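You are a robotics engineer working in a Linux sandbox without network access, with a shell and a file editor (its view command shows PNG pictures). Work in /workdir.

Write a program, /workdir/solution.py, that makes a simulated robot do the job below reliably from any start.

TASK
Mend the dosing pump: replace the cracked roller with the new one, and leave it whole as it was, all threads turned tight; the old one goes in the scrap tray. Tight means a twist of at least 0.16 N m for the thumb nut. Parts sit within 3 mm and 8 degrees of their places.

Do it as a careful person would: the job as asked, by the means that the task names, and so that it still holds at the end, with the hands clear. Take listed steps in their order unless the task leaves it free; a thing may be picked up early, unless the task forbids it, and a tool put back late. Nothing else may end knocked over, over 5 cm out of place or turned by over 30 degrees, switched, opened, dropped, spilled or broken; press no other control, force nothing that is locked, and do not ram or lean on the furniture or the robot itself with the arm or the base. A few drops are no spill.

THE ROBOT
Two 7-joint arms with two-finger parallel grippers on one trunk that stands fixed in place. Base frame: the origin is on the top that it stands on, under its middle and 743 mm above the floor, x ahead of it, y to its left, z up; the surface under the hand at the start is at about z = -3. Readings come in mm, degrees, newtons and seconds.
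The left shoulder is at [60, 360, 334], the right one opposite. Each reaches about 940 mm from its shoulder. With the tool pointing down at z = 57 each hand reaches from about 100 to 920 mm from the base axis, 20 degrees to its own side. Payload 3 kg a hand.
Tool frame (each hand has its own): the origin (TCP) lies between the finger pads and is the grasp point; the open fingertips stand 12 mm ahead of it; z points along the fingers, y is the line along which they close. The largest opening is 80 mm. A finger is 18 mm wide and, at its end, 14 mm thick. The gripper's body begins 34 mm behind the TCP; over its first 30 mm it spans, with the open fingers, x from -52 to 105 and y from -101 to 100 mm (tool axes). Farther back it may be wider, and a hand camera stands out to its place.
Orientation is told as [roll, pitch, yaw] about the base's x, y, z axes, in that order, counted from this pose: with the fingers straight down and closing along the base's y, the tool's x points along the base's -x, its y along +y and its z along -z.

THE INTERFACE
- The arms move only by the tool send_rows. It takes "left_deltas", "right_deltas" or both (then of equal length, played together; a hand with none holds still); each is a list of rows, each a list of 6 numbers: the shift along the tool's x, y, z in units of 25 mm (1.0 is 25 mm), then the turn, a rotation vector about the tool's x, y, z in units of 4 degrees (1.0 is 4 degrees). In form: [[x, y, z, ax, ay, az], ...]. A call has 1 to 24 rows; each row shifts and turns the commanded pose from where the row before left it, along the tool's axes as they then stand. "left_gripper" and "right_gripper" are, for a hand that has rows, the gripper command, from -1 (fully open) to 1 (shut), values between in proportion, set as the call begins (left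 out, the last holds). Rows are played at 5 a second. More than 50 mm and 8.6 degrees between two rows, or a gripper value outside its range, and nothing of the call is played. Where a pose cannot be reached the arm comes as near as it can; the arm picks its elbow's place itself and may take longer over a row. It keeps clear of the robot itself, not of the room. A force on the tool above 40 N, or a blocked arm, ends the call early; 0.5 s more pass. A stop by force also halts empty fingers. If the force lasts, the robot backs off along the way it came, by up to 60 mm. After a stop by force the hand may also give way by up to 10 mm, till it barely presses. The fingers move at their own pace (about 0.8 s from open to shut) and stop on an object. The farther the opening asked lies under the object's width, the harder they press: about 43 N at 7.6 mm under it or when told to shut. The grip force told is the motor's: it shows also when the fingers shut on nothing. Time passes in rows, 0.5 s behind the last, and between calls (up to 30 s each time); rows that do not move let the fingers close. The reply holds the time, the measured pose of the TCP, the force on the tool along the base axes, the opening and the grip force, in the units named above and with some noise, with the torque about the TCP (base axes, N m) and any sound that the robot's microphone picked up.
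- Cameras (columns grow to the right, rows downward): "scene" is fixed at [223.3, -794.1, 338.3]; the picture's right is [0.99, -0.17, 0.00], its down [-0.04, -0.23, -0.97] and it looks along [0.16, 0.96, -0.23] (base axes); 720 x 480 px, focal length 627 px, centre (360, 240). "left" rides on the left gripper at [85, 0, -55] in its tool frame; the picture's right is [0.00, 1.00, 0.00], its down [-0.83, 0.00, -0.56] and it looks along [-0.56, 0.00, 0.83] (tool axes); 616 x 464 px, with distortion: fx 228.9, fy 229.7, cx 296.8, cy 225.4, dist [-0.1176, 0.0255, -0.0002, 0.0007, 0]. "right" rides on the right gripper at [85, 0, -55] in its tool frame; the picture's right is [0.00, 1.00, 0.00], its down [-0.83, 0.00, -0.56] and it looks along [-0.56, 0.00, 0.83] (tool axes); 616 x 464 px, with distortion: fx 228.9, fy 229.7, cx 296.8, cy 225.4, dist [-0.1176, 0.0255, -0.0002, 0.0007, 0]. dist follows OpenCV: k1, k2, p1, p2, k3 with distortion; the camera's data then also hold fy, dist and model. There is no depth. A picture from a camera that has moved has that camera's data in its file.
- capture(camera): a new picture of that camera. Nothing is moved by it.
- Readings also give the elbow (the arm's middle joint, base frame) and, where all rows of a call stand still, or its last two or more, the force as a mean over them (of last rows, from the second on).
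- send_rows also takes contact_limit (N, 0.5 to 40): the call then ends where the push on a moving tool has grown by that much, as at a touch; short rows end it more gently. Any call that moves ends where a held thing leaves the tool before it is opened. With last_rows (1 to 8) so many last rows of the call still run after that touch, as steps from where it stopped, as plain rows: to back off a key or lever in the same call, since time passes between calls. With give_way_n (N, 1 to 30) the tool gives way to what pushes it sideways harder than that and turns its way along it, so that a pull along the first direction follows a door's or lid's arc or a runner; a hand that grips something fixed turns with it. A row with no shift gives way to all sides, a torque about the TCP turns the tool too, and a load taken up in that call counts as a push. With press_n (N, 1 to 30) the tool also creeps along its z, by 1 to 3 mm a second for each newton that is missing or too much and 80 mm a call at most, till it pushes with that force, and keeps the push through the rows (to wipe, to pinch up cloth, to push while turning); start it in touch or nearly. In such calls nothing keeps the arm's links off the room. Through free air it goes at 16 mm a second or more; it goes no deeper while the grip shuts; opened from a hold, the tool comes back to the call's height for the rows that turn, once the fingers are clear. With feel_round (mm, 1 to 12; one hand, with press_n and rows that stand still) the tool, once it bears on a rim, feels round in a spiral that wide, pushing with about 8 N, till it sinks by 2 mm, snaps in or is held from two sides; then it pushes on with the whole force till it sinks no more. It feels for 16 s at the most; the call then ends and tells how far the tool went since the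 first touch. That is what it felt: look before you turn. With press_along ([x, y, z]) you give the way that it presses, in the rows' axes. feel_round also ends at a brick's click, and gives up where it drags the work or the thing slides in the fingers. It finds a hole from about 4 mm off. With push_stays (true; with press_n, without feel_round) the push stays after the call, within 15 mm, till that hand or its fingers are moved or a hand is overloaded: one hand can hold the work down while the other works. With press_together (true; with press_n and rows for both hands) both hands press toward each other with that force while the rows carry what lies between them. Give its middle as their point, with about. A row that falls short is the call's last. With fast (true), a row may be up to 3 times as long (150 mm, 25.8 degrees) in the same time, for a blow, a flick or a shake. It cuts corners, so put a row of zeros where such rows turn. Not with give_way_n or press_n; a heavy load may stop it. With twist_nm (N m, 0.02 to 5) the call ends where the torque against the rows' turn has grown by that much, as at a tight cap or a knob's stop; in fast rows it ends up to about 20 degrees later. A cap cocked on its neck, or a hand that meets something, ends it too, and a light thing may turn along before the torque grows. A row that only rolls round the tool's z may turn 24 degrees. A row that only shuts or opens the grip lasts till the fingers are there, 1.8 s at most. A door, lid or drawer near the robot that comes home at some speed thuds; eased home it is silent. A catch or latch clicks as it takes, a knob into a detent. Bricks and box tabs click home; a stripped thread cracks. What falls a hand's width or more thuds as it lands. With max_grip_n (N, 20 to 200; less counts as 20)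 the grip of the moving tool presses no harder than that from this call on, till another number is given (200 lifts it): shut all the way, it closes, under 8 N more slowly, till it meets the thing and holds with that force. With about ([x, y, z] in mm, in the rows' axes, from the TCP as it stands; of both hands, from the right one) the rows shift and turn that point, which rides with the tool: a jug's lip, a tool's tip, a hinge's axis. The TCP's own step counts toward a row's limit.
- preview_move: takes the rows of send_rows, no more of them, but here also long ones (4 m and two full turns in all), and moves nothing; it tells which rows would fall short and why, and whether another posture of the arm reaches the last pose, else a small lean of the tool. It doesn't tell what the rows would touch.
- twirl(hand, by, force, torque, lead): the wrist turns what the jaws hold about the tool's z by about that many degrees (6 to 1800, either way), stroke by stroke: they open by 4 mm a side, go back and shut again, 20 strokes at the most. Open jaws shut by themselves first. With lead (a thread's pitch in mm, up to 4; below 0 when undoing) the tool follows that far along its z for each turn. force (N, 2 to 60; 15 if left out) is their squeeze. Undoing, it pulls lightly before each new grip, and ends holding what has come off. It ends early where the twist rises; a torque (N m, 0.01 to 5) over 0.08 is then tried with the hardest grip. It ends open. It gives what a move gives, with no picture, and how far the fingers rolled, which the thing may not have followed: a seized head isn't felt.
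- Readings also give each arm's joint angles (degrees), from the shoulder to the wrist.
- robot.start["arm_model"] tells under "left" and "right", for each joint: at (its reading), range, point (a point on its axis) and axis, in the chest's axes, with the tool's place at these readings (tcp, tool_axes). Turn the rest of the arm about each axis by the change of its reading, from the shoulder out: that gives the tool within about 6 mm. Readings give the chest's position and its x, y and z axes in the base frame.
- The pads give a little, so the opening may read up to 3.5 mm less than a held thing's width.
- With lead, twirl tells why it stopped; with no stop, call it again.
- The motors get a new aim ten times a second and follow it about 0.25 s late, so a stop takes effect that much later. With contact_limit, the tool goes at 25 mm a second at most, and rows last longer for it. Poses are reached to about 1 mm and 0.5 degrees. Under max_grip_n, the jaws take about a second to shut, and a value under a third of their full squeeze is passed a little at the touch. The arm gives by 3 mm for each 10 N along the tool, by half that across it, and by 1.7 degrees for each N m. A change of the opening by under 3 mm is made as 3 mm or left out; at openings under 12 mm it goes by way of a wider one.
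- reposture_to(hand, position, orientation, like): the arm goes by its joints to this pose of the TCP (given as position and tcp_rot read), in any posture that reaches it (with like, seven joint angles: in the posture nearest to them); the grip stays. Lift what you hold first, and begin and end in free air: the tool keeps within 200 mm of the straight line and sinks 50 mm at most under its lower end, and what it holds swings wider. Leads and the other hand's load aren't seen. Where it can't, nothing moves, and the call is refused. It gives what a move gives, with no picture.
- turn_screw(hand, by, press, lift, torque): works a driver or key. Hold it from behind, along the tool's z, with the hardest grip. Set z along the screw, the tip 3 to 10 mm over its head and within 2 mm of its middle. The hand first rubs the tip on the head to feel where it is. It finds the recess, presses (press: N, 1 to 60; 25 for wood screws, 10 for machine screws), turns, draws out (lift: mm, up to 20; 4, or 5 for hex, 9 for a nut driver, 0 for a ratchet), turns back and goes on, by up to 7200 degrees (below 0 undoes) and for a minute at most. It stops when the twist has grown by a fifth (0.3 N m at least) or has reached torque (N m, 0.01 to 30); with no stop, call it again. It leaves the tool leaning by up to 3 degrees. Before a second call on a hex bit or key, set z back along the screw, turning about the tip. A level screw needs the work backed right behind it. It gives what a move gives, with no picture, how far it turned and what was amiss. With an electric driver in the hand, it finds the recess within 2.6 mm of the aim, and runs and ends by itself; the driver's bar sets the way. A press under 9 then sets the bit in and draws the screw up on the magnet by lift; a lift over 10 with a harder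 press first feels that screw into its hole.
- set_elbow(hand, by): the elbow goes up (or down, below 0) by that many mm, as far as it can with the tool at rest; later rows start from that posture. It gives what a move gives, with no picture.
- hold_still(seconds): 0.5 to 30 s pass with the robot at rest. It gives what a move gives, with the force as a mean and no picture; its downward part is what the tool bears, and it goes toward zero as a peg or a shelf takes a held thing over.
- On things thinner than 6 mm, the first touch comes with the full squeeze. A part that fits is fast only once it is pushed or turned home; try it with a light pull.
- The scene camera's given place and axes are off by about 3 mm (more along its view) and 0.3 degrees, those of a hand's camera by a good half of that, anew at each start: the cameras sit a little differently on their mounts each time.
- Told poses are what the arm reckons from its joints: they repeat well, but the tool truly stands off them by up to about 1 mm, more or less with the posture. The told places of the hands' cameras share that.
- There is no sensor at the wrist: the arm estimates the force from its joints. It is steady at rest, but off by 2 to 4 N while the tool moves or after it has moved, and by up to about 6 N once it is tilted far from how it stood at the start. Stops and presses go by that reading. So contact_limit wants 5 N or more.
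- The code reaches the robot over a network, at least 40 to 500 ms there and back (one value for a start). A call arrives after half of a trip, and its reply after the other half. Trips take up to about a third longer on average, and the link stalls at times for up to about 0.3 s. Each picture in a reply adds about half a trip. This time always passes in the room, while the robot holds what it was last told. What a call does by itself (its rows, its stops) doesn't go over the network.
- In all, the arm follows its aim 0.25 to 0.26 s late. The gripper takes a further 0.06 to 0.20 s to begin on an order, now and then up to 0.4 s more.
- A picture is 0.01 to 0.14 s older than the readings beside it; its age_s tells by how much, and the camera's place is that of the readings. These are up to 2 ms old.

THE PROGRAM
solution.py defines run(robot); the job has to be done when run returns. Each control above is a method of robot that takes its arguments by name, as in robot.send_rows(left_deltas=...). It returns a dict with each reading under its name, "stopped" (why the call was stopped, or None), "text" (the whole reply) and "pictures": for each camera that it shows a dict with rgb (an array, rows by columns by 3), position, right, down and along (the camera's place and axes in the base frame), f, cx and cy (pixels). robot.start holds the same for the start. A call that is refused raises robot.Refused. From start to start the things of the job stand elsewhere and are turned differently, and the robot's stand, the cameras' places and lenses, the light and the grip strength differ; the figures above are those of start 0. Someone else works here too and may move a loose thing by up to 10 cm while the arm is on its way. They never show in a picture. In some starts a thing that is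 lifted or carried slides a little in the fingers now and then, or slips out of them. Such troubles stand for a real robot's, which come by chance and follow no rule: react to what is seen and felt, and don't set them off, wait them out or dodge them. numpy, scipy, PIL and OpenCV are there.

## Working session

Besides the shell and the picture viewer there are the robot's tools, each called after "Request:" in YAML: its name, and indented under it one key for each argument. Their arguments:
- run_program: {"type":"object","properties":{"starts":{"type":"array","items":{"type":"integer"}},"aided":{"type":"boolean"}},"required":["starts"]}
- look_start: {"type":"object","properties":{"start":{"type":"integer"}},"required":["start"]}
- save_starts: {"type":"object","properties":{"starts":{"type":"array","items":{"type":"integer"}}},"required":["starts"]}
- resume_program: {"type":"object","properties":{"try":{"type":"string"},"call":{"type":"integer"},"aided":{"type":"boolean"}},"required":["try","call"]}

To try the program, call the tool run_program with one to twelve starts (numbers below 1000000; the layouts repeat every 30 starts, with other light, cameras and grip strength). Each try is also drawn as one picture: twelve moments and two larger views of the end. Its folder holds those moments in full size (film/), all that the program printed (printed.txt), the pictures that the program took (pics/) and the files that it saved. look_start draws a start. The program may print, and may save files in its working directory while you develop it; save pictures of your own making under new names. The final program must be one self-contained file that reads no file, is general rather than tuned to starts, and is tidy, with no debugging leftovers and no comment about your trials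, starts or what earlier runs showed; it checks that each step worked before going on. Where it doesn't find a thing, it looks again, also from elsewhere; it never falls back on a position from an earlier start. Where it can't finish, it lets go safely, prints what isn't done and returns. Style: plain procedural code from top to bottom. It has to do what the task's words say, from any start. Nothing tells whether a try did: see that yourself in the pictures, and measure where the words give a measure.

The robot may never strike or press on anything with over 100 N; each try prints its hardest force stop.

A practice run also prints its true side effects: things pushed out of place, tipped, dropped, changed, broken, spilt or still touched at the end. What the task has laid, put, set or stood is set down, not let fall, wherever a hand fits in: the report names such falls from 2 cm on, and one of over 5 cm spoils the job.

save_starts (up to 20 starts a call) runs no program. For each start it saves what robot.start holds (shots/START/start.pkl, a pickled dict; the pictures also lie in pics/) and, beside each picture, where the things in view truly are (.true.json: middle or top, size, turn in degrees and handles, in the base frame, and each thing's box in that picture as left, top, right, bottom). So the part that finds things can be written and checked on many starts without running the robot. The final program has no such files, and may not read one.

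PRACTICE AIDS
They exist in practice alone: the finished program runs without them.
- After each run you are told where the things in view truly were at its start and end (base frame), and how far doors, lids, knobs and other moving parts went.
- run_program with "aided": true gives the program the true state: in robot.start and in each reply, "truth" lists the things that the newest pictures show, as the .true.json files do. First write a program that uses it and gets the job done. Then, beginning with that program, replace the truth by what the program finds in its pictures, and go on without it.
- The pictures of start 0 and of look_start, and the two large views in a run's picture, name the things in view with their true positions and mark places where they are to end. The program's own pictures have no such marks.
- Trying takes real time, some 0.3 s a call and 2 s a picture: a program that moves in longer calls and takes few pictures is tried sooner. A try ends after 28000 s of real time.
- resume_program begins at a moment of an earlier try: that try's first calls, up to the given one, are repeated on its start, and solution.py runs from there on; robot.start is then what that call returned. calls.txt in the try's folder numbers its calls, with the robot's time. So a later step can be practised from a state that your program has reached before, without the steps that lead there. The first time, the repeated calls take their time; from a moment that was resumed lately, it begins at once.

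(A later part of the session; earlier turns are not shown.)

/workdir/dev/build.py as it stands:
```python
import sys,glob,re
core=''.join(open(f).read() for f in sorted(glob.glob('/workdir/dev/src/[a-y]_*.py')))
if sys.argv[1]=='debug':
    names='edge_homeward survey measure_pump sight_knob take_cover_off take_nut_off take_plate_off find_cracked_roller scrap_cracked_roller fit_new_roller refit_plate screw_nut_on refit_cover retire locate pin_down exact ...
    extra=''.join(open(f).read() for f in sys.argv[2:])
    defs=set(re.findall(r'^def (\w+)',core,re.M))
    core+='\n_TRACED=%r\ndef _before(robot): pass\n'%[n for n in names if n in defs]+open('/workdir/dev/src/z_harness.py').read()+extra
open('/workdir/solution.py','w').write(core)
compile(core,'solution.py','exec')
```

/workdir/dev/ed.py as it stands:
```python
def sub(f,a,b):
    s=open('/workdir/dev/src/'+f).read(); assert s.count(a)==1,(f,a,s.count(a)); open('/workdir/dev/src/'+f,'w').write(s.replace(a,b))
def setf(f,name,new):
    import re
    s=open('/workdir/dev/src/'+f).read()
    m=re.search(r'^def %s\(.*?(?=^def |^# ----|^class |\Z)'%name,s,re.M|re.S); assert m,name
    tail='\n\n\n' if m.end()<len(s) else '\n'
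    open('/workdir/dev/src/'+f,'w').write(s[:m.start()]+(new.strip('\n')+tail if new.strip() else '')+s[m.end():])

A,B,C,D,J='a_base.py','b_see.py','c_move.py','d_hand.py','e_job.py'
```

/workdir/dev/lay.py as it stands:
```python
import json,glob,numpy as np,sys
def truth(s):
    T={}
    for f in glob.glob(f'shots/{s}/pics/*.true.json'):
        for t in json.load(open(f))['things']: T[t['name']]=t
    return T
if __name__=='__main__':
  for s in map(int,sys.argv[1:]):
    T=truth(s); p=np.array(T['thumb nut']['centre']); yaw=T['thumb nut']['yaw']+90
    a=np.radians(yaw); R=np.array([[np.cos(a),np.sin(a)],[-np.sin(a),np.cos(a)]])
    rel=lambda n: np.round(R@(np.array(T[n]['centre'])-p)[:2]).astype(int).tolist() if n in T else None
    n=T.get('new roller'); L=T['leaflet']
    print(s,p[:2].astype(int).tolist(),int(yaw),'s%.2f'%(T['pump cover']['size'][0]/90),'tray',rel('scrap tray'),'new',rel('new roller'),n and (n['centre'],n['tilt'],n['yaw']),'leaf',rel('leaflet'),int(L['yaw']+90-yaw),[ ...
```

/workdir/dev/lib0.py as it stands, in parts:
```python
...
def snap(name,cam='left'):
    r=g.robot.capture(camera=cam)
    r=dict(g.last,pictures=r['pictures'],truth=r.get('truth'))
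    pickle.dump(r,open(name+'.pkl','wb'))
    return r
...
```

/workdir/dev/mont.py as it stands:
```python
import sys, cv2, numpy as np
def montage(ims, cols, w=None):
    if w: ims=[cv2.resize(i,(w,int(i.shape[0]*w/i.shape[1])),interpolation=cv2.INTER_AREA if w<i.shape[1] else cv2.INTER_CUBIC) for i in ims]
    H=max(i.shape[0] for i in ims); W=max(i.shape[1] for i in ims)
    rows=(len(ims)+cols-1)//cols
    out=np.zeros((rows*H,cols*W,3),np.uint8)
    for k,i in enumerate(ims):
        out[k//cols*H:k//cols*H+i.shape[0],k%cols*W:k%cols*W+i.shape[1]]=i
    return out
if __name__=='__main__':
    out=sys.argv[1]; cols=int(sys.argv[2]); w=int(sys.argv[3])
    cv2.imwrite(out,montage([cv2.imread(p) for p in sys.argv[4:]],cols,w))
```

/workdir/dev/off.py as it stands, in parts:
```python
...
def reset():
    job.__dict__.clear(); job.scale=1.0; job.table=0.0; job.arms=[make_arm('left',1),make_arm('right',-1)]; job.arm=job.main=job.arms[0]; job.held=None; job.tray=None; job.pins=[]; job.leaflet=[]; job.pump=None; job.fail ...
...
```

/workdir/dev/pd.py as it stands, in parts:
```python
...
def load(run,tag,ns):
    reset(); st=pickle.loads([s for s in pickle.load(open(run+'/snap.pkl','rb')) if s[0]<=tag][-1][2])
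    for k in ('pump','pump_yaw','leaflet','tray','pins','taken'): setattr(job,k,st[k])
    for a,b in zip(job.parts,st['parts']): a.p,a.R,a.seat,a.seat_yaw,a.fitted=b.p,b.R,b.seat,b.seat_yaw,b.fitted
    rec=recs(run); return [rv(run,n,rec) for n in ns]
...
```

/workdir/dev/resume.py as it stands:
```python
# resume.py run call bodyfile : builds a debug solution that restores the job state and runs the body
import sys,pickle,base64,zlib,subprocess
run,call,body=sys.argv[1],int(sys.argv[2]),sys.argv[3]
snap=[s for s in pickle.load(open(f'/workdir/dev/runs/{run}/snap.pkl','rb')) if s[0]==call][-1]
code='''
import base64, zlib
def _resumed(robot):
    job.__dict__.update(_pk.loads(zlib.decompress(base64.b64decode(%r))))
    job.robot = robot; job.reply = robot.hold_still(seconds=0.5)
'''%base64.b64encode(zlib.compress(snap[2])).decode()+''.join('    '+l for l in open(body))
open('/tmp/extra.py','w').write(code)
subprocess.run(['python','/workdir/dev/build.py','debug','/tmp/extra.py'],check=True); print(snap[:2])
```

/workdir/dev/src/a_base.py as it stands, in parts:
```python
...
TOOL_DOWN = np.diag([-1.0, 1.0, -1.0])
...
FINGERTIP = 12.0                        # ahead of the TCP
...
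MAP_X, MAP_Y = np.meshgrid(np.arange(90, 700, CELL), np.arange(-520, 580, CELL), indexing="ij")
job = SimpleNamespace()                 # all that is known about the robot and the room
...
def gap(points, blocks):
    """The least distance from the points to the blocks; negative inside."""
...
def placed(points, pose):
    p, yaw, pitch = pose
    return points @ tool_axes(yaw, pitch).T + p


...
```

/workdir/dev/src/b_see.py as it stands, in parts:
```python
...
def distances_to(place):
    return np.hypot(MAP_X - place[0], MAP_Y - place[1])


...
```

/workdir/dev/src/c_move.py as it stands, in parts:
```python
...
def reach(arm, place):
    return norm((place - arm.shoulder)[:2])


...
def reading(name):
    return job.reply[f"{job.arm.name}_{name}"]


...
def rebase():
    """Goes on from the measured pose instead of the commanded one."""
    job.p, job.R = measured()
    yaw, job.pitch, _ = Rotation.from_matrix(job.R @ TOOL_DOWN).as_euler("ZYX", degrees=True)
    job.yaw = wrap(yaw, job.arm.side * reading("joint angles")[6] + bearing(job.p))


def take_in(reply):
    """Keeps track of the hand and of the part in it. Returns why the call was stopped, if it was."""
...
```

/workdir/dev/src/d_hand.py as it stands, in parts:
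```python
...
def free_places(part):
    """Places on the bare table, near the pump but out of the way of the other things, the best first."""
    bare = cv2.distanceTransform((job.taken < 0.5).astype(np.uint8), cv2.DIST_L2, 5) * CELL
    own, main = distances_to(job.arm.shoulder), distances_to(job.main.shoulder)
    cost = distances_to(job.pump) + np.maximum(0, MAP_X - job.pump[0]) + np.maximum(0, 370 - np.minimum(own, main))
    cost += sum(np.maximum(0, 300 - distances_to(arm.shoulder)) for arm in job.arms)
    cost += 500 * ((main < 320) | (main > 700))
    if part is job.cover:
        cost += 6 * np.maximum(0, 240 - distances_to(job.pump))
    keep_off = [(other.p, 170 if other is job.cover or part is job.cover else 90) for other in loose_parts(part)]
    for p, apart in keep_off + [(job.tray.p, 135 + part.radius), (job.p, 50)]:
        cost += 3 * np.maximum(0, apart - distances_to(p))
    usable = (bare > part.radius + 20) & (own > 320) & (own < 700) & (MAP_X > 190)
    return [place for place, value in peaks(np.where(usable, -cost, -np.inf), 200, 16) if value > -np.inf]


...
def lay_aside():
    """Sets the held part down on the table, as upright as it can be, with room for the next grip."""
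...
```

Request:
resume_program:
  try: "036_start110"
  call: 270
  aided: true

```text
start 110: the program ran to its end; ended at 571 s after 66 calls; force stops 0; side effects: none; picture: runs/037_start110/film.png
truly, at the start (base frame, mm): new roller middle [325.0, 277.0, 4.0], turned 46.0 degrees; pump roller middle [320.0, 126.0, 54.0], turned -89.0 degrees; pump roller middle [320.0, 157.0, 54.0], turned -89.0 degrees; rotor plate middle [307.0, 141.0, 72.0], turned -89.0 degrees; thumb nut middle [311.0, 141.0, 84.0], turned -89.0 degrees; pump cover middle [311.0, 141.0, 78.0], turned -89.0 degrees; cracked roller middle [294.0, 141.0, 54.0], turned -89.0 degrees; scrap top [316.0, -139.0, -3.0], turned -92.0 degrees; leaflet middle [591.0, 88.0, 137.0], turned -77.0 degrees
truly, at the end (base frame, mm): new roller middle [294.0, 141.0, 54.0], turned 17.0 degrees; pump roller middle [320.0, 126.0, 54.0], turned -89.0 degrees; pump roller middle [320.0, 157.0, 54.0], turned -89.0 degrees; rotor plate middle [157.0, 276.0, 1.0], turned -155.0 degrees; thumb nut middle [191.0, 97.0, 1.0], turned -104.0 degrees; pump cover middle [191.0, -66.0, 31.0], turned -89.0 degrees; cracked roller middle [317.0, -138.0, 8.0], turned -90.0 degrees; scrap top [316.0, -139.0, -3.0], turned -92.0 degrees; leaflet middle [591.0, 88.0, 137.0], turned -77.0 degrees; scrap tray middle [316.0, -139.0, 7.0], turned -92.0 degrees
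0 -30:[0, 1, 2]['9.0'] -15:[0, 1, 2]['43.0'] 0:[0, 1, 2]['20.0'] 15:[0, 1, 2]['32.0'] 30:[0, 1, 2]['43.0'] 45:[0, 1, 2]['5.0'] 60:[0, 1, 2]['24.0'] 75:[0, 1, 2]['27.0'] 90:[0, 1, 2]['16.0'] 105:[0, 1, 2]['10.0'] 120:[0, 1, 2]['12.0'] 135:[0, 1, 2]['7.0'] 150:[0, 1, 2]['9.0'] 165:[0, 1, 2]['6.0'] 180:[0, 1, 2]['4.0'] 195:[0, 1, 2]['5.0']
20 -30:[1, 2]['25.0'] -15:[1, 2]['25.0'] 0:[1, 2]['25.0'] 15:[1, 2]['29.0'] 30:[0, 1, 2]['11.0'] 45:[0, 1, 2]['29.0'] 60:[0, 1, 2]['16.0'] 75:[0, 1, 2]['10.0'] 90:[0, 1, 2]['19.0'] 105:[0, 1, 2]['12.0'] 120:[0, 1, 2]['17.0'] 135:[0, 1, 2]['16.0'] 150:[0, 1, 2]['10.0'] 165:[0, 1, 2]['15.0'] 180:[0, 1, 2]['9.0'] 195:[0, 1, 2]['10.0']
40 -30:[2]['14.0'] -15:[2]['16.0'] 0:[2]['13.0'] 15:[2]['14.0'] 30:[1, 2]['12.0'] 45:[0, 1, 2]['6.0'] 60:[0, 1, 2]['29.0'] 75:[0, 1, 2]['4.0'] 90:[0, 1, 2]['22.0'] 105:[0, 1, 2]['16.0'] 120:[0, 1, 2]['13.0'] 135:[0, 1, 2]['20.0'] 150:[0, 1, 2]['14.0'] 165:[0, 1, 2]['17.0'] 180:[0, 1, 2]['13.0'] 195:[0, 1, 2]['14.0']
-30 -30:[0, 1, 2]['59.0'] -15:[0, 1, 2]['59.0'] 0:[0, 1, 2]['35.0'] 15:[0, 1, 2]['53.0'] 30:[0, 1, 2]['29.0'] 45:[0, 1, 2]['4.0'] 60:[0, 1, 2]['6.0'] 75:[0, 1, 2]['25.0'] 90:[0, 1, 2]['23.0'] 105:[0, 1, 2]['11.0'] 120:[0, 1, 2]['10.0'] 135:[0, 1, 2]['5.0'] 150:[0, 1, 2]['2.0'] 165:[0, 1, 2]['2.0'] 180:[0, 1, 2]['1.0'] 195:[0, 1, 2]['2.0']
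right hand would fall short: row 3, 4, 5, 6, 7, 8, 9, 10, 11 (row 3: the arm would meet the robot's body; short by 2.0 mm and 10.0 degrees; no clear posture reaches the last pose from here; it does with the tool turned by [6.0, 13.0, -5.0] degrees about the base axes)
clock 554.5 cpu 2
```

```bash
cd /workdir/dev && python - <<'EOF'
exec(open('ed.py').read())
sub(D,"    cost += sum(np.maximum(0, 300 - distances_to(arm.shoulder)) for arm in job.arms)\n","    cost += np.maximum(0, 220 - MAP_X) + 5 * sum(np.maximum(0, 295 - distances_to(arm.shoulder)) for arm in job.arms)\n")
EOF
cat > pl2.py <<'EOF'
# lay-aside places over layouts, offline
exec(open('/workdir/dev/off.py').read())
seen={}
for d in sorted(glob.glob('/workdir/runs/0[23]?_start*')):
    if glob.glob(d+'/snap.pkl'):
        sn=pickle.load(open(d+'/snap.pkl','rb'))
        s=[x for x in sn if x[1]=='take_cover_off']
        if s: seen[int(d.split('start')[-1])%30]=s[0][2]
def reachable(*a): return True
def set_down(pose):
    job.held.p=placed(job.hold.p,pose); job.held=None
for k in sorted(seen):
    reset(); st=pickle.loads(seen[k])
    for key in ('pump','pump_yaw','leaflet','tray','taken','scale','table'): setattr(job,key,st[key])
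    job.new.p=st['new'].p
    job.arm=job.main=max(job.arms,key=lambda arm:min(reach(arm,job.pump),reach(arm,job.tray.p)+90)); job.p=job.pump
    out=[]
    for part in job.parts[:3]:
        job.held=part; job.hold=SimpleNamespace(p=np.array([0,0,FINGERTIP+part.tip]),R=TOOL_DOWN,width=part.width,pitch=0); lay_aside()
        out.append('%s sh%d lf%d'%(part.p[:2].round().astype(int).tolist(),min(reach(a,part.p) for a in job.arms),gap(part.p,job.leaflet)))
    print(k,job.arm.name[0],job.pump[:2].round().astype(int).tolist(),' | '.join(out))
EOF
python pl2.py
```

```text
0 r [362, 101] [504, -94] sh517 lf93 | [243, 110] sh309 lf277 | [249, 20] sh389 lf290
1 r [367, 89] [192, -67] sh321 lf354 | [372, -52] sh438 lf173 | [417, 218] sh384 lf186
2 l [308, 25] [375, 275] sh326 lf81 | [234, -88] sh322 lf221 | [201, 20] sh368 lf242
3 l [324, 55] [381, 353] sh321 lf208 | [216, -25] sh369 lf191 | [204, 71] sh322 lf241
4 r [338, 65] [510, -148] sh497 lf64 | [216, 101] sh302 lf288 | [234, 11] sh389 lf244
5 l [319, 12] [420, 281] sh368 lf167 | [216, -64] sh334 lf208 | [216, 44] sh352 lf227
6 r [332, 105] [192, -67] sh321 lf216 | [204, 101] sh296 lf254 | [372, 245] sh332 lf152
7 r [282, 63] [441, -121] sh449 lf88 | [273, -76] sh355 lf192 | [192, -34] sh351 lf249
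8 r [328, 111] [192, -67] sh321 lf291 | [201, 101] sh294 lf260 | [360, 263] sh315 lf91
9 l [376, 72] [210, -103] sh297 lf329 | [246, 68] sh346 lf320 | [396, 206] sh369 lf203
10 l [363, -26] [429, 206] sh399 lf88 | [246, -34] sh375 lf211 | [264, -124] sh311 lf200
11 r [284, 96] [432, -94] sh457 lf104 | [204, -19] sh370 lf284 | [330, 242] sh294 lf127
12 r [274, 118] [429, -64] sh473 lf86 | [225, -22] sh376 lf231 | [336, 254] sh295 lf61
13 r [358, 134] [192, -43] sh343 lf396 | [402, 2] sh495 lf183 | [465, 71] sh497 lf125
14 l [343, -1] [450, 215] sh416 lf104 | [219, 5] sh388 lf201 | [225, -85] sh320 lf161
15 l [318, 59] [381, 308] sh325 lf87 | [195, 14] sh371 lf284 | [195, -94] sh298 lf299
16 l [306, -18] [393, 206] sh366 lf193 | [204, -94] sh302 lf254 | [201, 14] sh373 lf286
17 r [344, 115] [480, -85] sh502 lf74 | [240, 47] sh361 lf190 | [222, 113] sh295 lf225
18 r [251, 132] [465, -130] sh465 lf83 | [219, -1] sh392 lf163 | [312, -10] sh431 lf71
19 l [363, 14] [447, 239] sh405 lf80 | [258, -55] sh363 lf236 | [249, 35] sh375 lf217
20 r [312, 141] [192, -67] sh321 lf317 | [348, 2] sh459 lf139 | [207, 104] sh295 lf251
21 l [338, -9] [420, 428] sh366 lf226 | [216, -13] sh380 lf286 | [240, -100] sh316 lf256
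22 r [355, 137] [195, -67] sh322 lf314 | [360, -4] sh465 lf148 | [249, 134] sh294 lf272
23 l [357, 52] [417, 284] sh365 lf131 | [231, 32] sh369 lf326 | [258, -55] sh363 lf311
24 r [327, 82] [192, -67] sh321 lf310 | [201, 101] sh294 lf263 | [342, 218] sh315 lf119
25 r [305, 97] [459, -265] sh410 lf73 | [210, 26] sh366 lf229 | [270, -43] sh380 lf161
26 l [300, 75] [429, 392] sh370 lf95 | [225, -46] sh354 lf169 | [192, 44] sh342 lf196
27 r [313, 110] [192, -67] sh321 lf268 | [339, 263] sh295 lf134 | [192, 98] sh293 lf268
28 l [262, -46] [405, 233] sh367 lf204 | [351, -238] sh315 lf43 | [297, -205] sh283 lf91
29 r [271, 98] [504, -103] sh513 lf95 | [204, -28] sh361 lf300 | [330, 236] sh297 lf78
```

```bash
cd /workdir/dev && python build.py debug
```

```text
(no output)
```

Request:
run_program:
  starts: [110,112,113,114,115,116,117,118,119,120,121,122]
  aided: true

```text
start 110: the program ran to its end; ended at 833 s after 358 calls; force stops 0; side effects: none; picture: runs/038_start110/film.png
truly, at the start (base frame, mm): new roller middle [325.0, 277.0, 4.0], turned 46.0 degrees; pump roller middle [320.0, 126.0, 54.0], turned -89.0 degrees; pump roller middle [320.0, 157.0, 54.0], turned -89.0 degrees; rotor plate middle [307.0, 141.0, 72.0], turned -89.0 degrees; thumb nut middle [311.0, 141.0, 84.0], turned -89.0 degrees; pump cover middle [311.0, 141.0, 78.0], turned -89.0 degrees; cracked roller middle [294.0, 141.0, 54.0], turned -89.0 degrees; scrap top [316.0, -139.0, -3.0], turned -92.0 degrees; leaflet middle [591.0, 88.0, 137.0], turned -77.0 degrees
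truly, at the end (base frame, mm): new roller middle [294.0, 141.0, 54.0], turned 17.0 degrees; pump roller middle [320.0, 126.0, 54.0], turned -89.0 degrees; pump roller middle [320.0, 157.0, 54.0], turned -89.0 degrees; rotor plate middle [307.0, 141.0, 72.0], turned -89.0 degrees; thumb nut middle [311.0, 141.0, 84.0], turned 85.0 degrees; pump cover middle [311.0, 141.0, 78.0], turned -89.0 degrees; cracked roller middle [316.0, -137.0, 8.0], turned -90.0 degrees; scrap top [316.0, -139.0, -3.0], turned -92.0 degrees; leaflet middle [591.0, 88.0, 137.0], turned -77.0 degrees; scrap tray middle [316.0, -139.0, 7.0], turned -92.0 degrees
The pump is mended.
clock 832.9 cpu 30

start 112: the program ran to its end; ended at 767 s after 378 calls; force stops 0; side effects: none; picture: runs/038_start112/film.png
truly, at the start (base frame, mm): new roller middle [194.0, 64.0, 7.0], turned 141.0 degrees; pump roller middle [365.0, 121.0, 58.0], turned -89.0 degrees; pump roller middle [364.0, 152.0, 58.0], turned -89.0 degrees; rotor plate middle [351.0, 136.0, 76.0], turned -89.0 degrees; thumb nut middle [356.0, 136.0, 89.0], turned -89.0 degrees; pump cover middle [356.0, 136.0, 82.0], turned -89.0 degrees; cracked roller middle [338.0, 136.0, 58.0], turned -89.0 degrees; scrap top [358.0, -144.0, 0.0], turned -92.0 degrees; leaflet middle [622.0, 40.0, 134.0], turned -96.0 degrees; scrap tray middle [358.0, -144.0, 9.0], turned -92.0 degrees
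truly, at the end (base frame, mm): new roller middle [338.0, 136.0, 58.0], turned 100.0 degrees; pump roller middle [365.0, 121.0, 58.0], turned -89.0 degrees; pump roller middle [364.0, 152.0, 58.0], turned -89.0 degrees; rotor plate middle [351.0, 137.0, 76.0], turned -89.0 degrees; thumb nut middle [356.0, 136.0, 89.0], turned 2.0 degrees; pump cover middle [356.0, 136.0, 82.0], turned -87.0 degrees; cracked roller middle [358.0, -143.0, 11.0], turned -90.0 degrees; scrap top [358.0, -144.0, 0.0], turned -92.0 degrees; leaflet middle [622.0, 40.0, 134.0], turned -96.0 degrees; scrap tray middle [358.0, -144.0, 9.0], turned -92.0 degrees
The pump is mended.
clock 767.3 cpu 25

start 113: the program ran to its end; ended at 960 s after 423 calls; force stops 0; side effects: none; picture: runs/038_start113/film.png
truly, at the start (base frame, mm): new roller middle [236.0, 189.0, 4.0], turned -114.0 degrees; pump roller middle [366.0, 36.0, 56.0], turned -89.0 degrees; pump roller middle [366.0, 67.0, 56.0], turned -89.0 degrees; rotor plate middle [352.0, 51.0, 74.0], turned -89.0 degrees; thumb nut middle [357.0, 51.0, 87.0], turned -89.0 degrees; pump cover middle [357.0, 51.0, 80.0], turned -89.0 degrees; cracked roller middle [339.0, 51.0, 56.0], turned -89.0 degrees; scrap top [363.0, -229.0, -2.0], turned -92.0 degrees; leaflet middle [646.0, 179.0, 123.0], turned -82.0 degrees; scrap tray middle [363.0, -229.0, 7.0], turned -92.0 degrees
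truly, at the end (base frame, mm): new roller middle [339.0, 51.0, 56.0], turned -9.0 degrees; pump roller middle [366.0, 36.0, 56.0], turned -89.0 degrees; pump roller middle [366.0, 67.0, 56.0], turned -89.0 degrees; rotor plate middle [353.0, 51.0, 74.0], turned -89.0 degrees; thumb nut middle [357.0, 51.0, 87.0], turned 127.0 degrees; pump cover middle [357.0, 51.0, 80.0], turned -88.0 degrees; cracked roller middle [363.0, -227.0, 8.0], turned -91.0 degrees; scrap top [363.0, -229.0, -2.0], turned -92.0 degrees; leaflet middle [646.0, 179.0, 123.0], turned -82.0 degrees; scrap tray middle [363.0, -229.0, 7.0], turned -92.0 degrees
The pump is mended.
clock 959.7 cpu 35

start 114: the program ran to its end; ended at 919 s after 426 calls; force stops 1, the hardest at 40 N; side effects: none; picture: runs/038_start114/film.png
truly, at the start (base frame, mm): new roller middle [430.0, 99.0, 10.0], turned -147.0 degrees; pump roller middle [336.0, 66.0, 61.0], turned -88.0 degrees; pump roller middle [335.0, 97.0, 61.0], turned -88.0 degrees; rotor plate middle [322.0, 81.0, 79.0], turned -88.0 degrees; thumb nut middle [327.0, 82.0, 92.0], turned -88.0 degrees; pump cover middle [327.0, 82.0, 85.0], turned -88.0 degrees; cracked roller middle [309.0, 81.0, 61.0], turned -88.0 degrees; scrap top [336.0, -198.0, 3.0], turned -91.0 degrees; leaflet middle [599.0, -22.0, 138.0], turned -80.0 degrees
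truly, at the end (base frame, mm): new roller middle [309.0, 81.0, 61.0], turned -132.0 degrees; pump roller middle [336.0, 66.0, 61.0], turned -88.0 degrees; pump roller middle [335.0, 98.0, 61.0], turned -88.0 degrees; rotor plate middle [323.0, 81.0, 79.0], turned -88.0 degrees; thumb nut middle [327.0, 82.0, 92.0], turned 27.0 degrees; pump cover middle [327.0, 82.0, 85.0], turned -86.0 degrees; cracked roller middle [337.0, -197.0, 14.0], turned -90.0 degrees; scrap top [336.0, -198.0, 3.0], turned -91.0 degrees; leaflet middle [599.0, -22.0, 138.0], turned -80.0 degrees; scrap tray middle [336.0, -198.0, 13.0], turned -91.0 degrees
Trying again: it found no way there; nothing moved.
Trying again: the cover has slipped out of the fingers.
The pump is mended.
clock 919.0 cpu 36

start 115: the program ran to its end; ended at 889 s after 411 calls; force stops 0; side effects: none; picture: runs/038_start115/film.png
truly, at the start (base frame, mm): new roller middle [400.0, 166.0, 6.0], turned 176.0 degrees; pump roller middle [314.0, 81.0, 58.0], turned -92.0 degrees; pump roller middle [315.0, 112.0, 58.0], turned -92.0 degrees; rotor plate middle [301.0, 97.0, 76.0], turned -92.0 degrees; thumb nut middle [306.0, 97.0, 89.0], turned -92.0 degrees; pump cover middle [306.0, 97.0, 82.0], turned -92.0 degrees; cracked roller middle [287.0, 97.0, 58.0], turned -92.0 degrees; scrap top [296.0, -183.0, -1.0], turned -95.0 degrees; leaflet middle [554.0, 24.0, 133.0], turned -99.0 degrees; scrap tray middle [296.0, -183.0, 9.0], turned -95.0 degrees
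truly, at the end (base frame, mm): new roller middle [287.0, 98.0, 58.0], turned 173.0 degrees; pump roller middle [314.0, 81.0, 58.0], turned -92.0 degrees; pump roller middle [315.0, 112.0, 58.0], turned -92.0 degrees; rotor plate middle [301.0, 97.0, 76.0], turned -91.0 degrees; thumb nut middle [306.0, 97.0, 89.0], turned 136.0 degrees; pump cover middle [306.0, 97.0, 82.0], turned -92.0 degrees; cracked roller middle [294.0, -183.0, 10.0], turned -87.0 degrees; scrap top [296.0, -183.0, -1.0], turned -95.0 degrees; leaflet middle [554.0, 24.0, 133.0], turned -99.0 degrees; scrap tray middle [296.0, -183.0, 9.0], turned -95.0 degrees
Trying again: the fingers have missed the thumb nut.
The pump is mended.
clock 889.0 cpu 32

start 116: the program ran to its end; ended at 1046 s after 436 calls; force stops 0; side effects: none; picture: runs/038_start116/film.png
truly, at the start (base frame, mm): new roller middle [332.0, 253.0, 4.0], turned -26.0 degrees; pump roller middle [308.0, 58.0, 56.0], turned -92.0 degrees; pump roller middle [310.0, 90.0, 56.0], turned -92.0 degrees; rotor plate middle [295.0, 75.0, 74.0], turned -92.0 degrees; thumb nut middle [300.0, 75.0, 88.0], turned -92.0 degrees; pump cover middle [300.0, 75.0, 81.0], turned -92.0 degrees; cracked roller middle [281.0, 76.0, 56.0], turned -92.0 degrees; scrap top [287.0, -205.0, -3.0], turned -95.0 degrees; leaflet middle [502.0, 71.0, 134.0], turned -86.0 degrees; scrap tray middle [287.0, -205.0, 6.0], turned -95.0 degrees
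truly, at the end (base frame, mm): new roller middle [282.0, 76.0, 56.0], turned -13.0 degrees; pump roller middle [309.0, 59.0, 56.0], turned -93.0 degrees; pump roller middle [310.0, 90.0, 56.0], turned -92.0 degrees; rotor plate middle [296.0, 75.0, 74.0], turned -92.0 degrees; thumb nut middle [300.0, 75.0, 88.0], turned -110.0 degrees; pump cover middle [300.0, 75.0, 81.0], turned -96.0 degrees; cracked roller middle [289.0, -205.0, 7.0], turned -89.0 degrees; scrap top [287.0, -205.0, -3.0], turned -95.0 degrees; leaflet middle [502.0, 71.0, 134.0], turned -86.0 degrees; scrap tray middle [287.0, -205.0, 6.0], turned -95.0 degrees
Trying again: the cover has slipped out of the fingers.
The pump is mended.
clock 1046.1 cpu 38

start 117: the program ran to its end; ended at 884 s after 369 calls; force stops 0; side effects: none; picture: runs/038_start117/film.png
truly, at the start (base frame, mm): new roller middle [388.0, 2.0, 3.0], turned -114.0 degrees; pump roller middle [322.0, 127.0, 55.0], turned -89.0 degrees; rotor plate middle [308.0, 111.0, 73.0], turned -89.0 degrees; thumb nut middle [313.0, 111.0, 86.0], turned -89.0 degrees; pump cover middle [313.0, 111.0, 79.0], turned -89.0 degrees; cracked roller middle [295.0, 111.0, 55.0], turned -89.0 degrees; leaflet middle [565.0, 94.0, 123.0], turned -94.0 degrees
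truly, at the end (base frame, mm): new roller middle [295.0, 111.0, 55.0], turned -110.0 degrees; pump roller middle [322.0, 95.0, 55.0], turned -89.0 degrees; pump roller middle [322.0, 127.0, 55.0], turned -89.0 degrees; rotor plate middle [309.0, 111.0, 73.0], turned -89.0 degrees; thumb nut middle [313.0, 111.0, 86.0], turned -156.0 degrees; pump cover middle [313.0, 111.0, 79.0], turned -89.0 degrees; cracked roller middle [317.0, -169.0, 7.0], turned -92.0 degrees; scrap top [317.0, -169.0, -4.0], turned -92.0 degrees; leaflet middle [565.0, 94.0, 123.0], turned -94.0 degrees; scrap tray middle [317.0, -169.0, 6.0], turned -92.0 degrees
The pump is mended.
clock 884.3 cpu 32

start 118: the program ran to its end; ended at 890 s after 417 calls; force stops 0; side effects: none; picture: runs/038_start118/film.png
truly, at the start (base frame, mm): new roller middle [297.0, 103.0, 9.0], turned 63.0 degrees; pump roller middle [270.0, -63.0, 63.0], turned -97.0 degrees; pump roller middle [274.0, -31.0, 63.0], turned -97.0 degrees; rotor plate middle [257.0, -45.0, 82.0], turned -97.0 degrees; thumb nut middle [262.0, -46.0, 95.0], turned -97.0 degrees; pump cover middle [262.0, -46.0, 88.0], turned -97.0 degrees; cracked roller middle [243.0, -44.0, 63.0], turned -97.0 degrees; scrap top [228.0, -324.0, 2.0], turned -100.0 degrees; leaflet middle [492.0, -176.0, 132.0], turned -83.0 degrees; scrap tray middle [228.0, -324.0, 12.0], turned -100.0 degrees
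truly, at the end (base frame, mm): new roller middle [244.0, -44.0, 63.0], turned 129.0 degrees; pump roller middle [270.0, -63.0, 63.0], turned -97.0 degrees; pump roller middle [273.0, -31.0, 63.0], turned -97.0 degrees; rotor plate middle [258.0, -46.0, 82.0], turned -97.0 degrees; thumb nut middle [262.0, -46.0, 95.0], turned 150.0 degrees; pump cover middle [262.0, -46.0, 88.0], turned -97.0 degrees; cracked roller middle [227.0, -323.0, 13.0], turned -120.0 degrees; scrap top [229.0, -324.0, 2.0], turned -100.0 degrees; leaflet middle [492.0, -176.0, 132.0], turned -83.0 degrees; scrap tray middle [229.0, -324.0, 12.0], turned -100.0 degrees
Trying again: the new roller has slipped out of the fingers.
The pump is mended.
clock 889.5 cpu 33

start 119: the program ran to its end; ended at 1055 s after 473 calls; force stops 0; side effects: none; picture: runs/038_start119/film.png
truly, at the start (base frame, mm): new roller middle [335.0, -75.0, 6.0], turned 172.0 degrees; pump roller middle [282.0, 81.0, 59.0], turned -86.0 degrees; pump roller middle [279.0, 113.0, 59.0], turned -86.0 degrees; rotor plate middle [266.0, 96.0, 78.0], turned -86.0 degrees; thumb nut middle [271.0, 97.0, 91.0], turned -86.0 degrees; pump cover middle [271.0, 97.0, 84.0], turned -86.0 degrees; cracked roller middle [252.0, 95.0, 59.0], turned -86.0 degrees; scrap top [293.0, -183.0, -1.0], turned -89.0 degrees; leaflet middle [549.0, 179.0, 119.0], turned -65.0 degrees; scrap tray middle [293.0, -183.0, 9.0], turned -89.0 degrees
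truly, at the end (base frame, mm): new roller middle [252.0, 96.0, 59.0], turned -156.0 degrees; pump roller middle [282.0, 81.0, 59.0], turned -86.0 degrees; pump roller middle [279.0, 114.0, 59.0], turned -86.0 degrees; rotor plate middle [267.0, 96.0, 78.0], turned -85.0 degrees; thumb nut middle [271.0, 97.0, 91.0], turned -149.0 degrees; pump cover middle [271.0, 97.0, 84.0], turned -85.0 degrees; cracked roller middle [289.0, -183.0, 10.0], turned -83.0 degrees; scrap top [293.0, -183.0, -1.0], turned -89.0 degrees; leaflet middle [549.0, 179.0, 119.0], turned -65.0 degrees; scrap tray middle [293.0, -183.0, 9.0], turned -89.0 degrees
Trying again: the thumb nut has slipped out of the fingers.
The pump is mended.
clock 1055.1 cpu 47

start 120: the program ran to its end; ended at 908 s after 427 calls; force stops 0; side effects: none; picture: runs/038_start120/film.png
truly, at the start (base frame, mm): new roller middle [164.0, 63.0, 8.0], turned -17.0 degrees; pump roller middle [370.0, 84.0, 61.0], turned -94.0 degrees; pump roller middle [373.0, 116.0, 61.0], turned -94.0 degrees; rotor plate middle [358.0, 101.0, 79.0], turned -94.0 degrees; thumb nut middle [362.0, 101.0, 93.0], turned -94.0 degrees; pump cover middle [362.0, 101.0, 86.0], turned -94.0 degrees; cracked roller middle [344.0, 102.0, 61.0], turned -94.0 degrees; scrap top [341.0, -178.0, 1.0], turned -97.0 degrees; leaflet middle [631.0, 137.0, 132.0], turned -78.0 degrees; scrap tray middle [341.0, -178.0, 10.0], turned -97.0 degrees
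truly, at the end (base frame, mm): new roller middle [344.0, 103.0, 61.0], turned -19.0 degrees; pump roller middle [370.0, 84.0, 61.0], turned -94.0 degrees; pump roller middle [373.0, 116.0, 61.0], turned -94.0 degrees; rotor plate middle [358.0, 101.0, 79.0], turned -95.0 degrees; thumb nut middle [362.0, 101.0, 93.0], turned -6.0 degrees; pump cover middle [362.0, 101.0, 86.0], turned -94.0 degrees; cracked roller middle [341.0, -179.0, 12.0], turned -102.0 degrees; scrap top [341.0, -178.0, 1.0], turned -97.0 degrees; leaflet middle [631.0, 137.0, 132.0], turned -78.0 degrees; scrap tray middle [341.0, -178.0, 10.0], turned -97.0 degrees
Trying again: the thumb nut has slipped out of the fingers.
Trying again: the thumb nut has slipped out of the fingers.
The pump is mended.
clock 908.4 cpu 31

start 121: the program ran to its end; ended at 814 s after 355 calls; force stops 0; side effects: none; picture: runs/038_start121/film.png
truly, at the start (base frame, mm): new roller middle [257.0, 141.0, 6.0], turned 3.0 degrees; pump roller middle [375.0, 74.0, 56.0], turned -92.0 degrees; pump roller middle [376.0, 105.0, 56.0], turned -92.0 degrees; rotor plate middle [362.0, 90.0, 74.0], turned -92.0 degrees; thumb nut middle [367.0, 90.0, 86.0], turned -92.0 degrees; pump cover middle [367.0, 90.0, 80.0], turned -92.0 degrees; cracked roller middle [349.0, 90.0, 56.0], turned -92.0 degrees; scrap top [356.0, -190.0, -1.0], turned -95.0 degrees; leaflet middle [670.0, 36.0, 119.0], turned -102.0 degrees; scrap tray middle [356.0, -190.0, 9.0], turned -95.0 degrees
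truly, at the end (base frame, mm): new roller middle [349.0, 90.0, 56.0], turned 3.0 degrees; pump roller middle [375.0, 74.0, 56.0], turned -92.0 degrees; pump roller middle [376.0, 105.0, 56.0], turned -92.0 degrees; rotor plate middle [363.0, 90.0, 74.0], turned -92.0 degrees; thumb nut middle [367.0, 90.0, 86.0], turned 46.0 degrees; pump cover middle [367.0, 90.0, 80.0], turned -93.0 degrees; cracked roller middle [356.0, -190.0, 9.0], turned -91.0 degrees; scrap top [356.0, -190.0, -1.0], turned -95.0 degrees; leaflet middle [670.0, 36.0, 119.0], turned -102.0 degrees; scrap tray middle [356.0, -190.0, 9.0], turned -95.0 degrees
The pump is mended.
clock 813.8 cpu 25

start 122: the program ran to its end; ended at 920 s after 441 calls; force stops 0; side effects: none; picture: runs/038_start122/film.png
truly, at the start (base frame, mm): new roller middle [392.0, 70.0, 4.0], turned -98.0 degrees; pump roller middle [316.0, 9.0, 55.0], turned -95.0 degrees; rotor plate middle [304.0, 26.0, 73.0], turned -95.0 degrees; thumb nut middle [309.0, 25.0, 86.0], turned -95.0 degrees; pump cover middle [309.0, 25.0, 79.0], turned -95.0 degrees; cracked roller middle [291.0, 27.0, 55.0], turned -95.0 degrees; scrap top [282.0, -253.0, -2.0], turned -98.0 degrees; leaflet middle [549.0, 52.0, 121.0], turned -84.0 degrees
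truly, at the end (base frame, mm): new roller middle [291.0, 27.0, 55.0], turned -50.0 degrees; pump roller middle [316.0, 9.0, 55.0], turned -95.0 degrees; pump roller middle [319.0, 40.0, 55.0], turned -95.0 degrees; rotor plate middle [305.0, 26.0, 73.0], turned -95.0 degrees; thumb nut middle [309.0, 25.0, 86.0], turned 114.0 degrees; pump cover middle [309.0, 25.0, 79.0], turned -96.0 degrees; cracked roller middle [280.0, -254.0, 9.0], turned -91.0 degrees; scrap top [282.0, -253.0, -2.0], turned -98.0 degrees; leaflet middle [549.0, 52.0, 121.0], turned -84.0 degrees; scrap tray middle [282.0, -253.0, 8.0], turned -98.0 degrees
The pump is mended.
clock 920.2 cpu 40
```

```bash
cd /workdir/dev; cp -r src src_bak4; python sd.py 038; grep -n -B14 -A6 "> draw_back" runs/038_start114/log.txt | grep -v "refine\|pic" | head -24| cut -c1-200;  grep -n -B3 "passed its" runs/038_start114/log.txt | cut -c1-250; grep -n -B22 -m1 "have missed" runs/038_start115/log.txt | grep -v "pic" | cut -c1-200
```

```text
038_start110 OK clock 832.9 cpu 30 x
038_start112 OK clock 767.3 cpu 25 
038_start113 OK clock 959.7 cpu 35 x
038_start114 OK clock 919.0 cpu 36 FORCE40 
   SLIP cover: x (456,-74,70 t0/0)
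038_start115 OK clock 889.0 cpu 32 !the fingers have missed the thumb nut x
038_start116 OK clock 1046.1 cpu 38 
   SLIP cover: (300,74,114 t0/0) (300,74,114 t0/0) (430,393,65 t0/0)
038_start117 OK clock 884.3 cpu 32 x
038_start118 OK clock 889.5 cpu 33 
   SLIP new roller: (301,103,10 t0/0) x (379,85,10 t0/0)
038_start119 OK clock 1055.1 cpu 47 x 
   SLIP thumb nut: (199,-30,4 t0/0)
038_start120 OK clock 908.4 cpu 31 
   SLIP thumb nut: (251,24,5 t0/0) 
   SLIP thumb nut: (252,24,5 t0/0)
038_start121 OK clock 813.8 cpu 25 
038_start122 OK clock 920.2 cpu 40 
129-  . 89 266s R send_ 1  [327.1, 81.3, 104.4] [0.4, 0.2, -160.0] q[8.0, 28.0, 49.0] F [-1.0, -1.0, 1.0] w 42.1   
130-  . 90 300s R twirl 0 {'by': -1500.0, 'force': 30.0, 'torque': 1.0, 'lead': -1.25} [326.2, 81.4, 110.9] [0.4, 0.4, -69.5] q[-7.0, 38.0, 64.0] F [-2.0, -1.0, -2.0] w 27.1  ['fingers rolled: -450.0'
131-  > seen_in_hand 
133-  < seen_in_hand 0.00 
134-  . 92 302s R send_ 6  [326.3, 81.3, 123.1] [0.4, 0.4, -69.5] q[-9.0, 37.0, 66.0] F [2.0, -1.0, -3.0] w 27.0   HOLD thumb nut err [-0.2, -0.4, 0.4] tilt 0
135-  . 93 304s R send_ 4  [326.2, 81.0, 143.3] [0.0, 0.4, -69.5] q[-12.0, 36.0, 70.0] F [1.0, -2.0, -2.0] w 27.0   HOLD thumb nut err [0.1, -0.2, 0.6] tilt 0
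136-  > lay_aside @94
137-    > set_down [[222.0, 14.0, 14.2],180.00,0.00] 
138-      . 94 308s R send_ 15  [222.1, 13.7, 142.8] [0.1, 0.3, -179.8] q[-40.0, 8.0, 104.0] F [0.0, 0.0, -1.0] w 27.0   HOLD thumb nut err [-0.1, -0.3, 0.1] tilt 0
139-      . 95 310s R send_ 6  [221.6, 13.8, 28.7] [0.0, 0.0, -179.7] q[-70.0, -26.0, 147.0] F [0.0, -0.0, 0.0] w 27.0   HOLD thumb nut err [0.4, -0.2, -0.0] tilt 1
140-      > straighten_arm 
141-        . 96 314s R send_ 15  [221.8, 13.7, 350.1] [0.1, 0.0, -179.7] q[-61.0, 38.0, 134.0] F [1.0, -0.0, 0.0] w 27.0   HOLD thumb nut err [-0.8, -0.3, -0.6] tilt 1
142-        . 97 320s R send_ 24  [330.2, -29.9, 349.5] [0.0, 0.0, 0.2] q[-87.0, 28.0, 142.0] F [-1.0, -1.0, -3.0] w 27.0   HOLD thumb nut err [0.2, -0.1, -0.2] tilt 1
143:> draw_back @99
144-  . 98 323s R send_ 10  [330.0, -29.8, 380.3] [0.0, 0.0, 0.3] q[-87.0, 30.0, 143.0] F [1.0, -2.0, -1.0] w 27.0   HOLD thumb nut err [0.0, -0.2, -0.4] tilt 1
145-  > lay_aside @100
146-    > set_down [[222.0, 14.0, 14.2],180.00,0.00] 
147-      . 99 324s R send_ 2  [329.7, -29.6, 350.4] [0.0, 0.0, 0.3] q[-86.0, 29.0, 141.0] F [0.0, -1.0, -1.0] w 27.0   HOLD thumb nut err [-0.3, -0.4, -0.3] tilt 1
148-      . 100 330s R send_ 24  [222.3, 14.2, 349.6] [0.0, 0.1, 179.5] q[-46.0, 50.0, 124.0] F [2.0, 0.0, 0.0] w 27.0   HOLD thumb nut err [-0.3, 0.2, -0.1] tilt 1
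149-      . 101 334s R send_ 15  [222.6, 13.3, 29.4] [-0.1, 0.2, 179.6] q[-4.0, 42.0, 57.0] F [-1.0, 0.0, 1.0] w 27.0   HOLD thumb nut err [-0.6, 0.3, 0.7] tilt 0
--
658-      < still_there True 
659-      . 349 825s R send_ 12 {'limit': 7.0} [450.6, -120.5, 72.3] [-0.2, -0.2, 0.3]  F [1.0, -0.0, 0.0] w 40.4   
660-      . 350 826s R send_ 1  [450.5, -120.5, 72.3] [-0.2, -0.2, 0.3]  F [1.0, -0.0, 0.0] w 40.4   
565-    . 304 620s R send_ 1  [327.4, 81.4, 113.0] [-0.2, 0.0, 0.0]  F [-2.0, -0.0, 2.0] w 26.9   HOLD thumb nut err [-0.5, -0.4, 1.2] tilt 0
566-    . 305 621s R send_ 1  [327.3, 81.2, 112.8] [0.3, -0.2, 0.0]  F [-1.0, -0.0, 1.0] w 26.9   HOLD thumb nut err [-0.5, -0.2, 1.0] tilt 0
567-  < bring_over_seat None EST thumb nut [327.5, 81.2, 106.0] err [-0.5, 0.2, 1.0] truetilt 0
568:  . 306 622s R send_ 8 {'limit': 8.0} [326.6, 81.3, 108.4] [0.6, -0.1, 0.0]  F [1.0, -2.0, -0.0] w 26.9  ['stopped in row 4 (right hand): the force on the tool passed its limit at 40 N (the readings are from after the stop); the commanded pose is
487-          < refine [[201.0, 22.6, 4.9],R(t86.8 y-148.6),[0.55,0.47,0.34]] 
488-          > refine thumb nut [view,view,view] [201.0, 22.6, 4.9] R(t86.8 y-148.6) R(t0.0 y0.0) [[-0.0, -0.0, 1.0], [0.5, -0.9, -0.0]] 
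489-          < refine [[201.1, 22.7, 4.5],R(t82.5 y-149.6),[0.46,0.36,0.28]] 
490-        < exact_pose [[205.9, 25.8, 2.3],R(t0.0 y-110.2),[0.83,0.80,0.80]] 
491-      < pin_down True EST thumb nut [205.9, 25.8, 2.7] err [0.9, -0.2, 0.7] truetilt 0
493-      . 276 560s R send_ 1 {'gripper': -0.03} [287.5, 29.0, 93.6] [0.0, 1.2, 2.2]  F [3.0, -1.0, 1.0] w 41.2   
494-      > choose_grip thumb nut 
495-      < choose_grip [[[205.9, 25.8, 9.3],180.00,0],27.09,41.09] 
496-      . 277 567s R send_ 24  [204.3, 24.7, 93.0] [0.1, 0.4, 179.8]  F [2.0, -0.0, -0.0] w 41.2   
497-      . 278 568s R send_ 2  [205.3, 25.0, 45.0] [0.1, 0.0, 179.9]  F [2.0, -1.0, 1.0] w 41.2   
498-      . 279 569s R send_ 1  [205.4, 25.3, 36.7] [0.0, 0.0, 179.9]  F [-0.0, 0.0, 0.0] w 41.2   
499-      . 280 570s R send_ 3  [205.9, 25.4, 43.7] [0.0, 0.0, 179.9]  F [1.0, -1.0, 1.0] w 41.2   
500-      . 281 571s R send_ 1  [205.2, 26.3, 43.7] [0.0, 0.0, 179.9]  F [2.0, -1.0, 1.0] w 41.2   
501-      . 282 571s R send_ 1  [205.9, 25.4, 42.4] [0.0, -0.1, 179.9]  F [2.0, -1.0, 1.0] w 41.2   
502-      > still_there thumb nut 
504-      < still_there True 
505-      . 284 574s R send_ 12 {'limit': 7.0} [206.1, 25.9, 9.5] [0.0, 0.0, 179.9]  F [2.0, -1.0, 2.0] w 41.2   
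506-      . 285 575s R send_ 1  [206.1, 25.7, 9.5] [0.0, 0.0, 179.9]  F [2.0, -1.0, 2.0] w 41.2   
507-      . 286 576s R send_ 1 {'gripper': 1.0} [206.1, 25.7, 9.5] [0.0, 0.0, -179.6]  F [2.0, -1.0, 2.0] w 0.0   
508-      . 287 578s R send_ 1 {'gripper': -0.03} [206.1, 25.8, 9.4] [0.0, 0.0, -179.6]  F [2.0, -1.0, 2.0] w 41.2   
509:      !! TROUBLE the fingers have missed the thumb nut
```

```bash
cd /workdir/dev && grep -h -B1 "repos" runs/03[3-8]*/log.txt | grep -o "q\[[-0-9., ]*\]" | awk -F, '{gsub(/[] ]/,"",$3); if ($3+0>90||$3+0<-60) print}' | sort | uniq -c | head -20; cat > /tmp/body.py <<'EOF'
def tr(p, like):
    try:
        take_in(robot.reposture_to(hand="right", position=p, orientation=[0, 0, 0], like=like)); rebase()
        print("ok", p, like, reading("joint angles"))
    except robot.Refused as e:
        print("refused", p, like, e)
print(reading("joint angles"))
tr([330, -30, 350], [50, -10, 0, 130, 0, 60, 50])
tr([330, -30, 350], [-20, 10, 70, 130, 0, 60, 50])
tr([380, 20, 350], [50, -10, 0, 130, 0, 60, 50])
tr([330, -30, 350], [50, -10, 0, 130, 0, 60, 50])
EOF
python resume.py 038_start114 99 /tmp/body.py
```

```text
      1 q[-41.0  73.0 118.0
      1 q[-41.0  74.0 118.0
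      1 q[-42.0  73.0 118.0
      1 q[-43.0  70.0 118.0
      1 q[-51.0  57.0 119.0
      1 q[-56.0  51.0 120.0
      1 q[-56.0  52.0 120.0
      1 q[-58.0  48.0 121.0
      1 q[-63.0  43.0 124.0
      1 q[-85.0  29.0 140.0
      2 q[-86.0  28.0 141.0
      1 q[-87.0  28.0 142.0
      1 q[-87.0  29.0 141.0
      1 q[-89.0  27.0 143.0
      1 q[-89.0  27.0 144.0
      3 q[-89.0  28.0 143.0
      2 q[-90.0  27.0 144.0
      2 q[-90.0  28.0 144.0
      1 q[146.0  68.0 -118.0
      1 q[150.0  62.0 -118.0
(99, 'draw_back')
```

Request:
resume_program:
  try: "038_start114"
  call: 99
  aided: true

```text
start 114: the program ran to its end; ended at 328 s after 5 calls; force stops 0; side effects: dp nut is still touched; picture: runs/039_start114/film.png
truly, at the start (base frame, mm): new roller middle [430.0, 99.0, 10.0], turned -147.0 degrees; pump roller middle [336.0, 66.0, 61.0], turned -88.0 degrees; pump roller middle [335.0, 97.0, 61.0], turned -88.0 degrees; rotor plate middle [322.0, 81.0, 79.0], turned -88.0 degrees; thumb nut middle [327.0, 82.0, 92.0], turned -88.0 degrees; pump cover middle [327.0, 82.0, 85.0], turned -88.0 degrees; cracked roller middle [309.0, 81.0, 61.0], turned -88.0 degrees; scrap top [336.0, -198.0, 3.0], turned -91.0 degrees; leaflet middle [599.0, -22.0, 138.0], turned -80.0 degrees
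truly, at the end (base frame, mm): new roller middle [430.0, 99.0, 10.0], turned -147.0 degrees; pump roller middle [336.0, 66.0, 61.0], turned -88.0 degrees; pump roller middle [335.0, 97.0, 61.0], turned -88.0 degrees; rotor plate middle [322.0, 81.0, 79.0], turned -88.0 degrees; thumb nut middle [330.0, -29.0, 343.0], turned 76.0 degrees; pump cover middle [450.0, -120.0, 37.0], turned -88.0 degrees; cracked roller middle [309.0, 81.0, 61.0], turned -88.0 degrees; scrap top [336.0, -198.0, 3.0], turned -91.0 degrees; leaflet middle [599.0, -22.0, 138.0], turned -80.0 degrees; scrap tray middle [336.0, -198.0, 13.0], turned -91.0 degrees
[-87.3, 28.1, 142.0, 138.3, -18.6, 65.7, 65.8]
refused [330, -30, 350] [50, -10, 0, 130, 0, 60, 50] it found no way there; nothing moved
refused [330, -30, 350] [-20, 10, 70, 130, 0, 60, 50] it found no way there; nothing moved
ok [380, 20, 350] [50, -10, 0, 130, 0, 60, 50] [47.3, -9.4, 2.5, 126.7, 0.5, 62.6, 49.4]
ok [330, -30, 350] [50, -10, 0, 130, 0, 60, 50] [47.3, -22.0, 3.2, 139.0, 1.3, 62.8, 49.5]
clock 327.6 cpu 1
```

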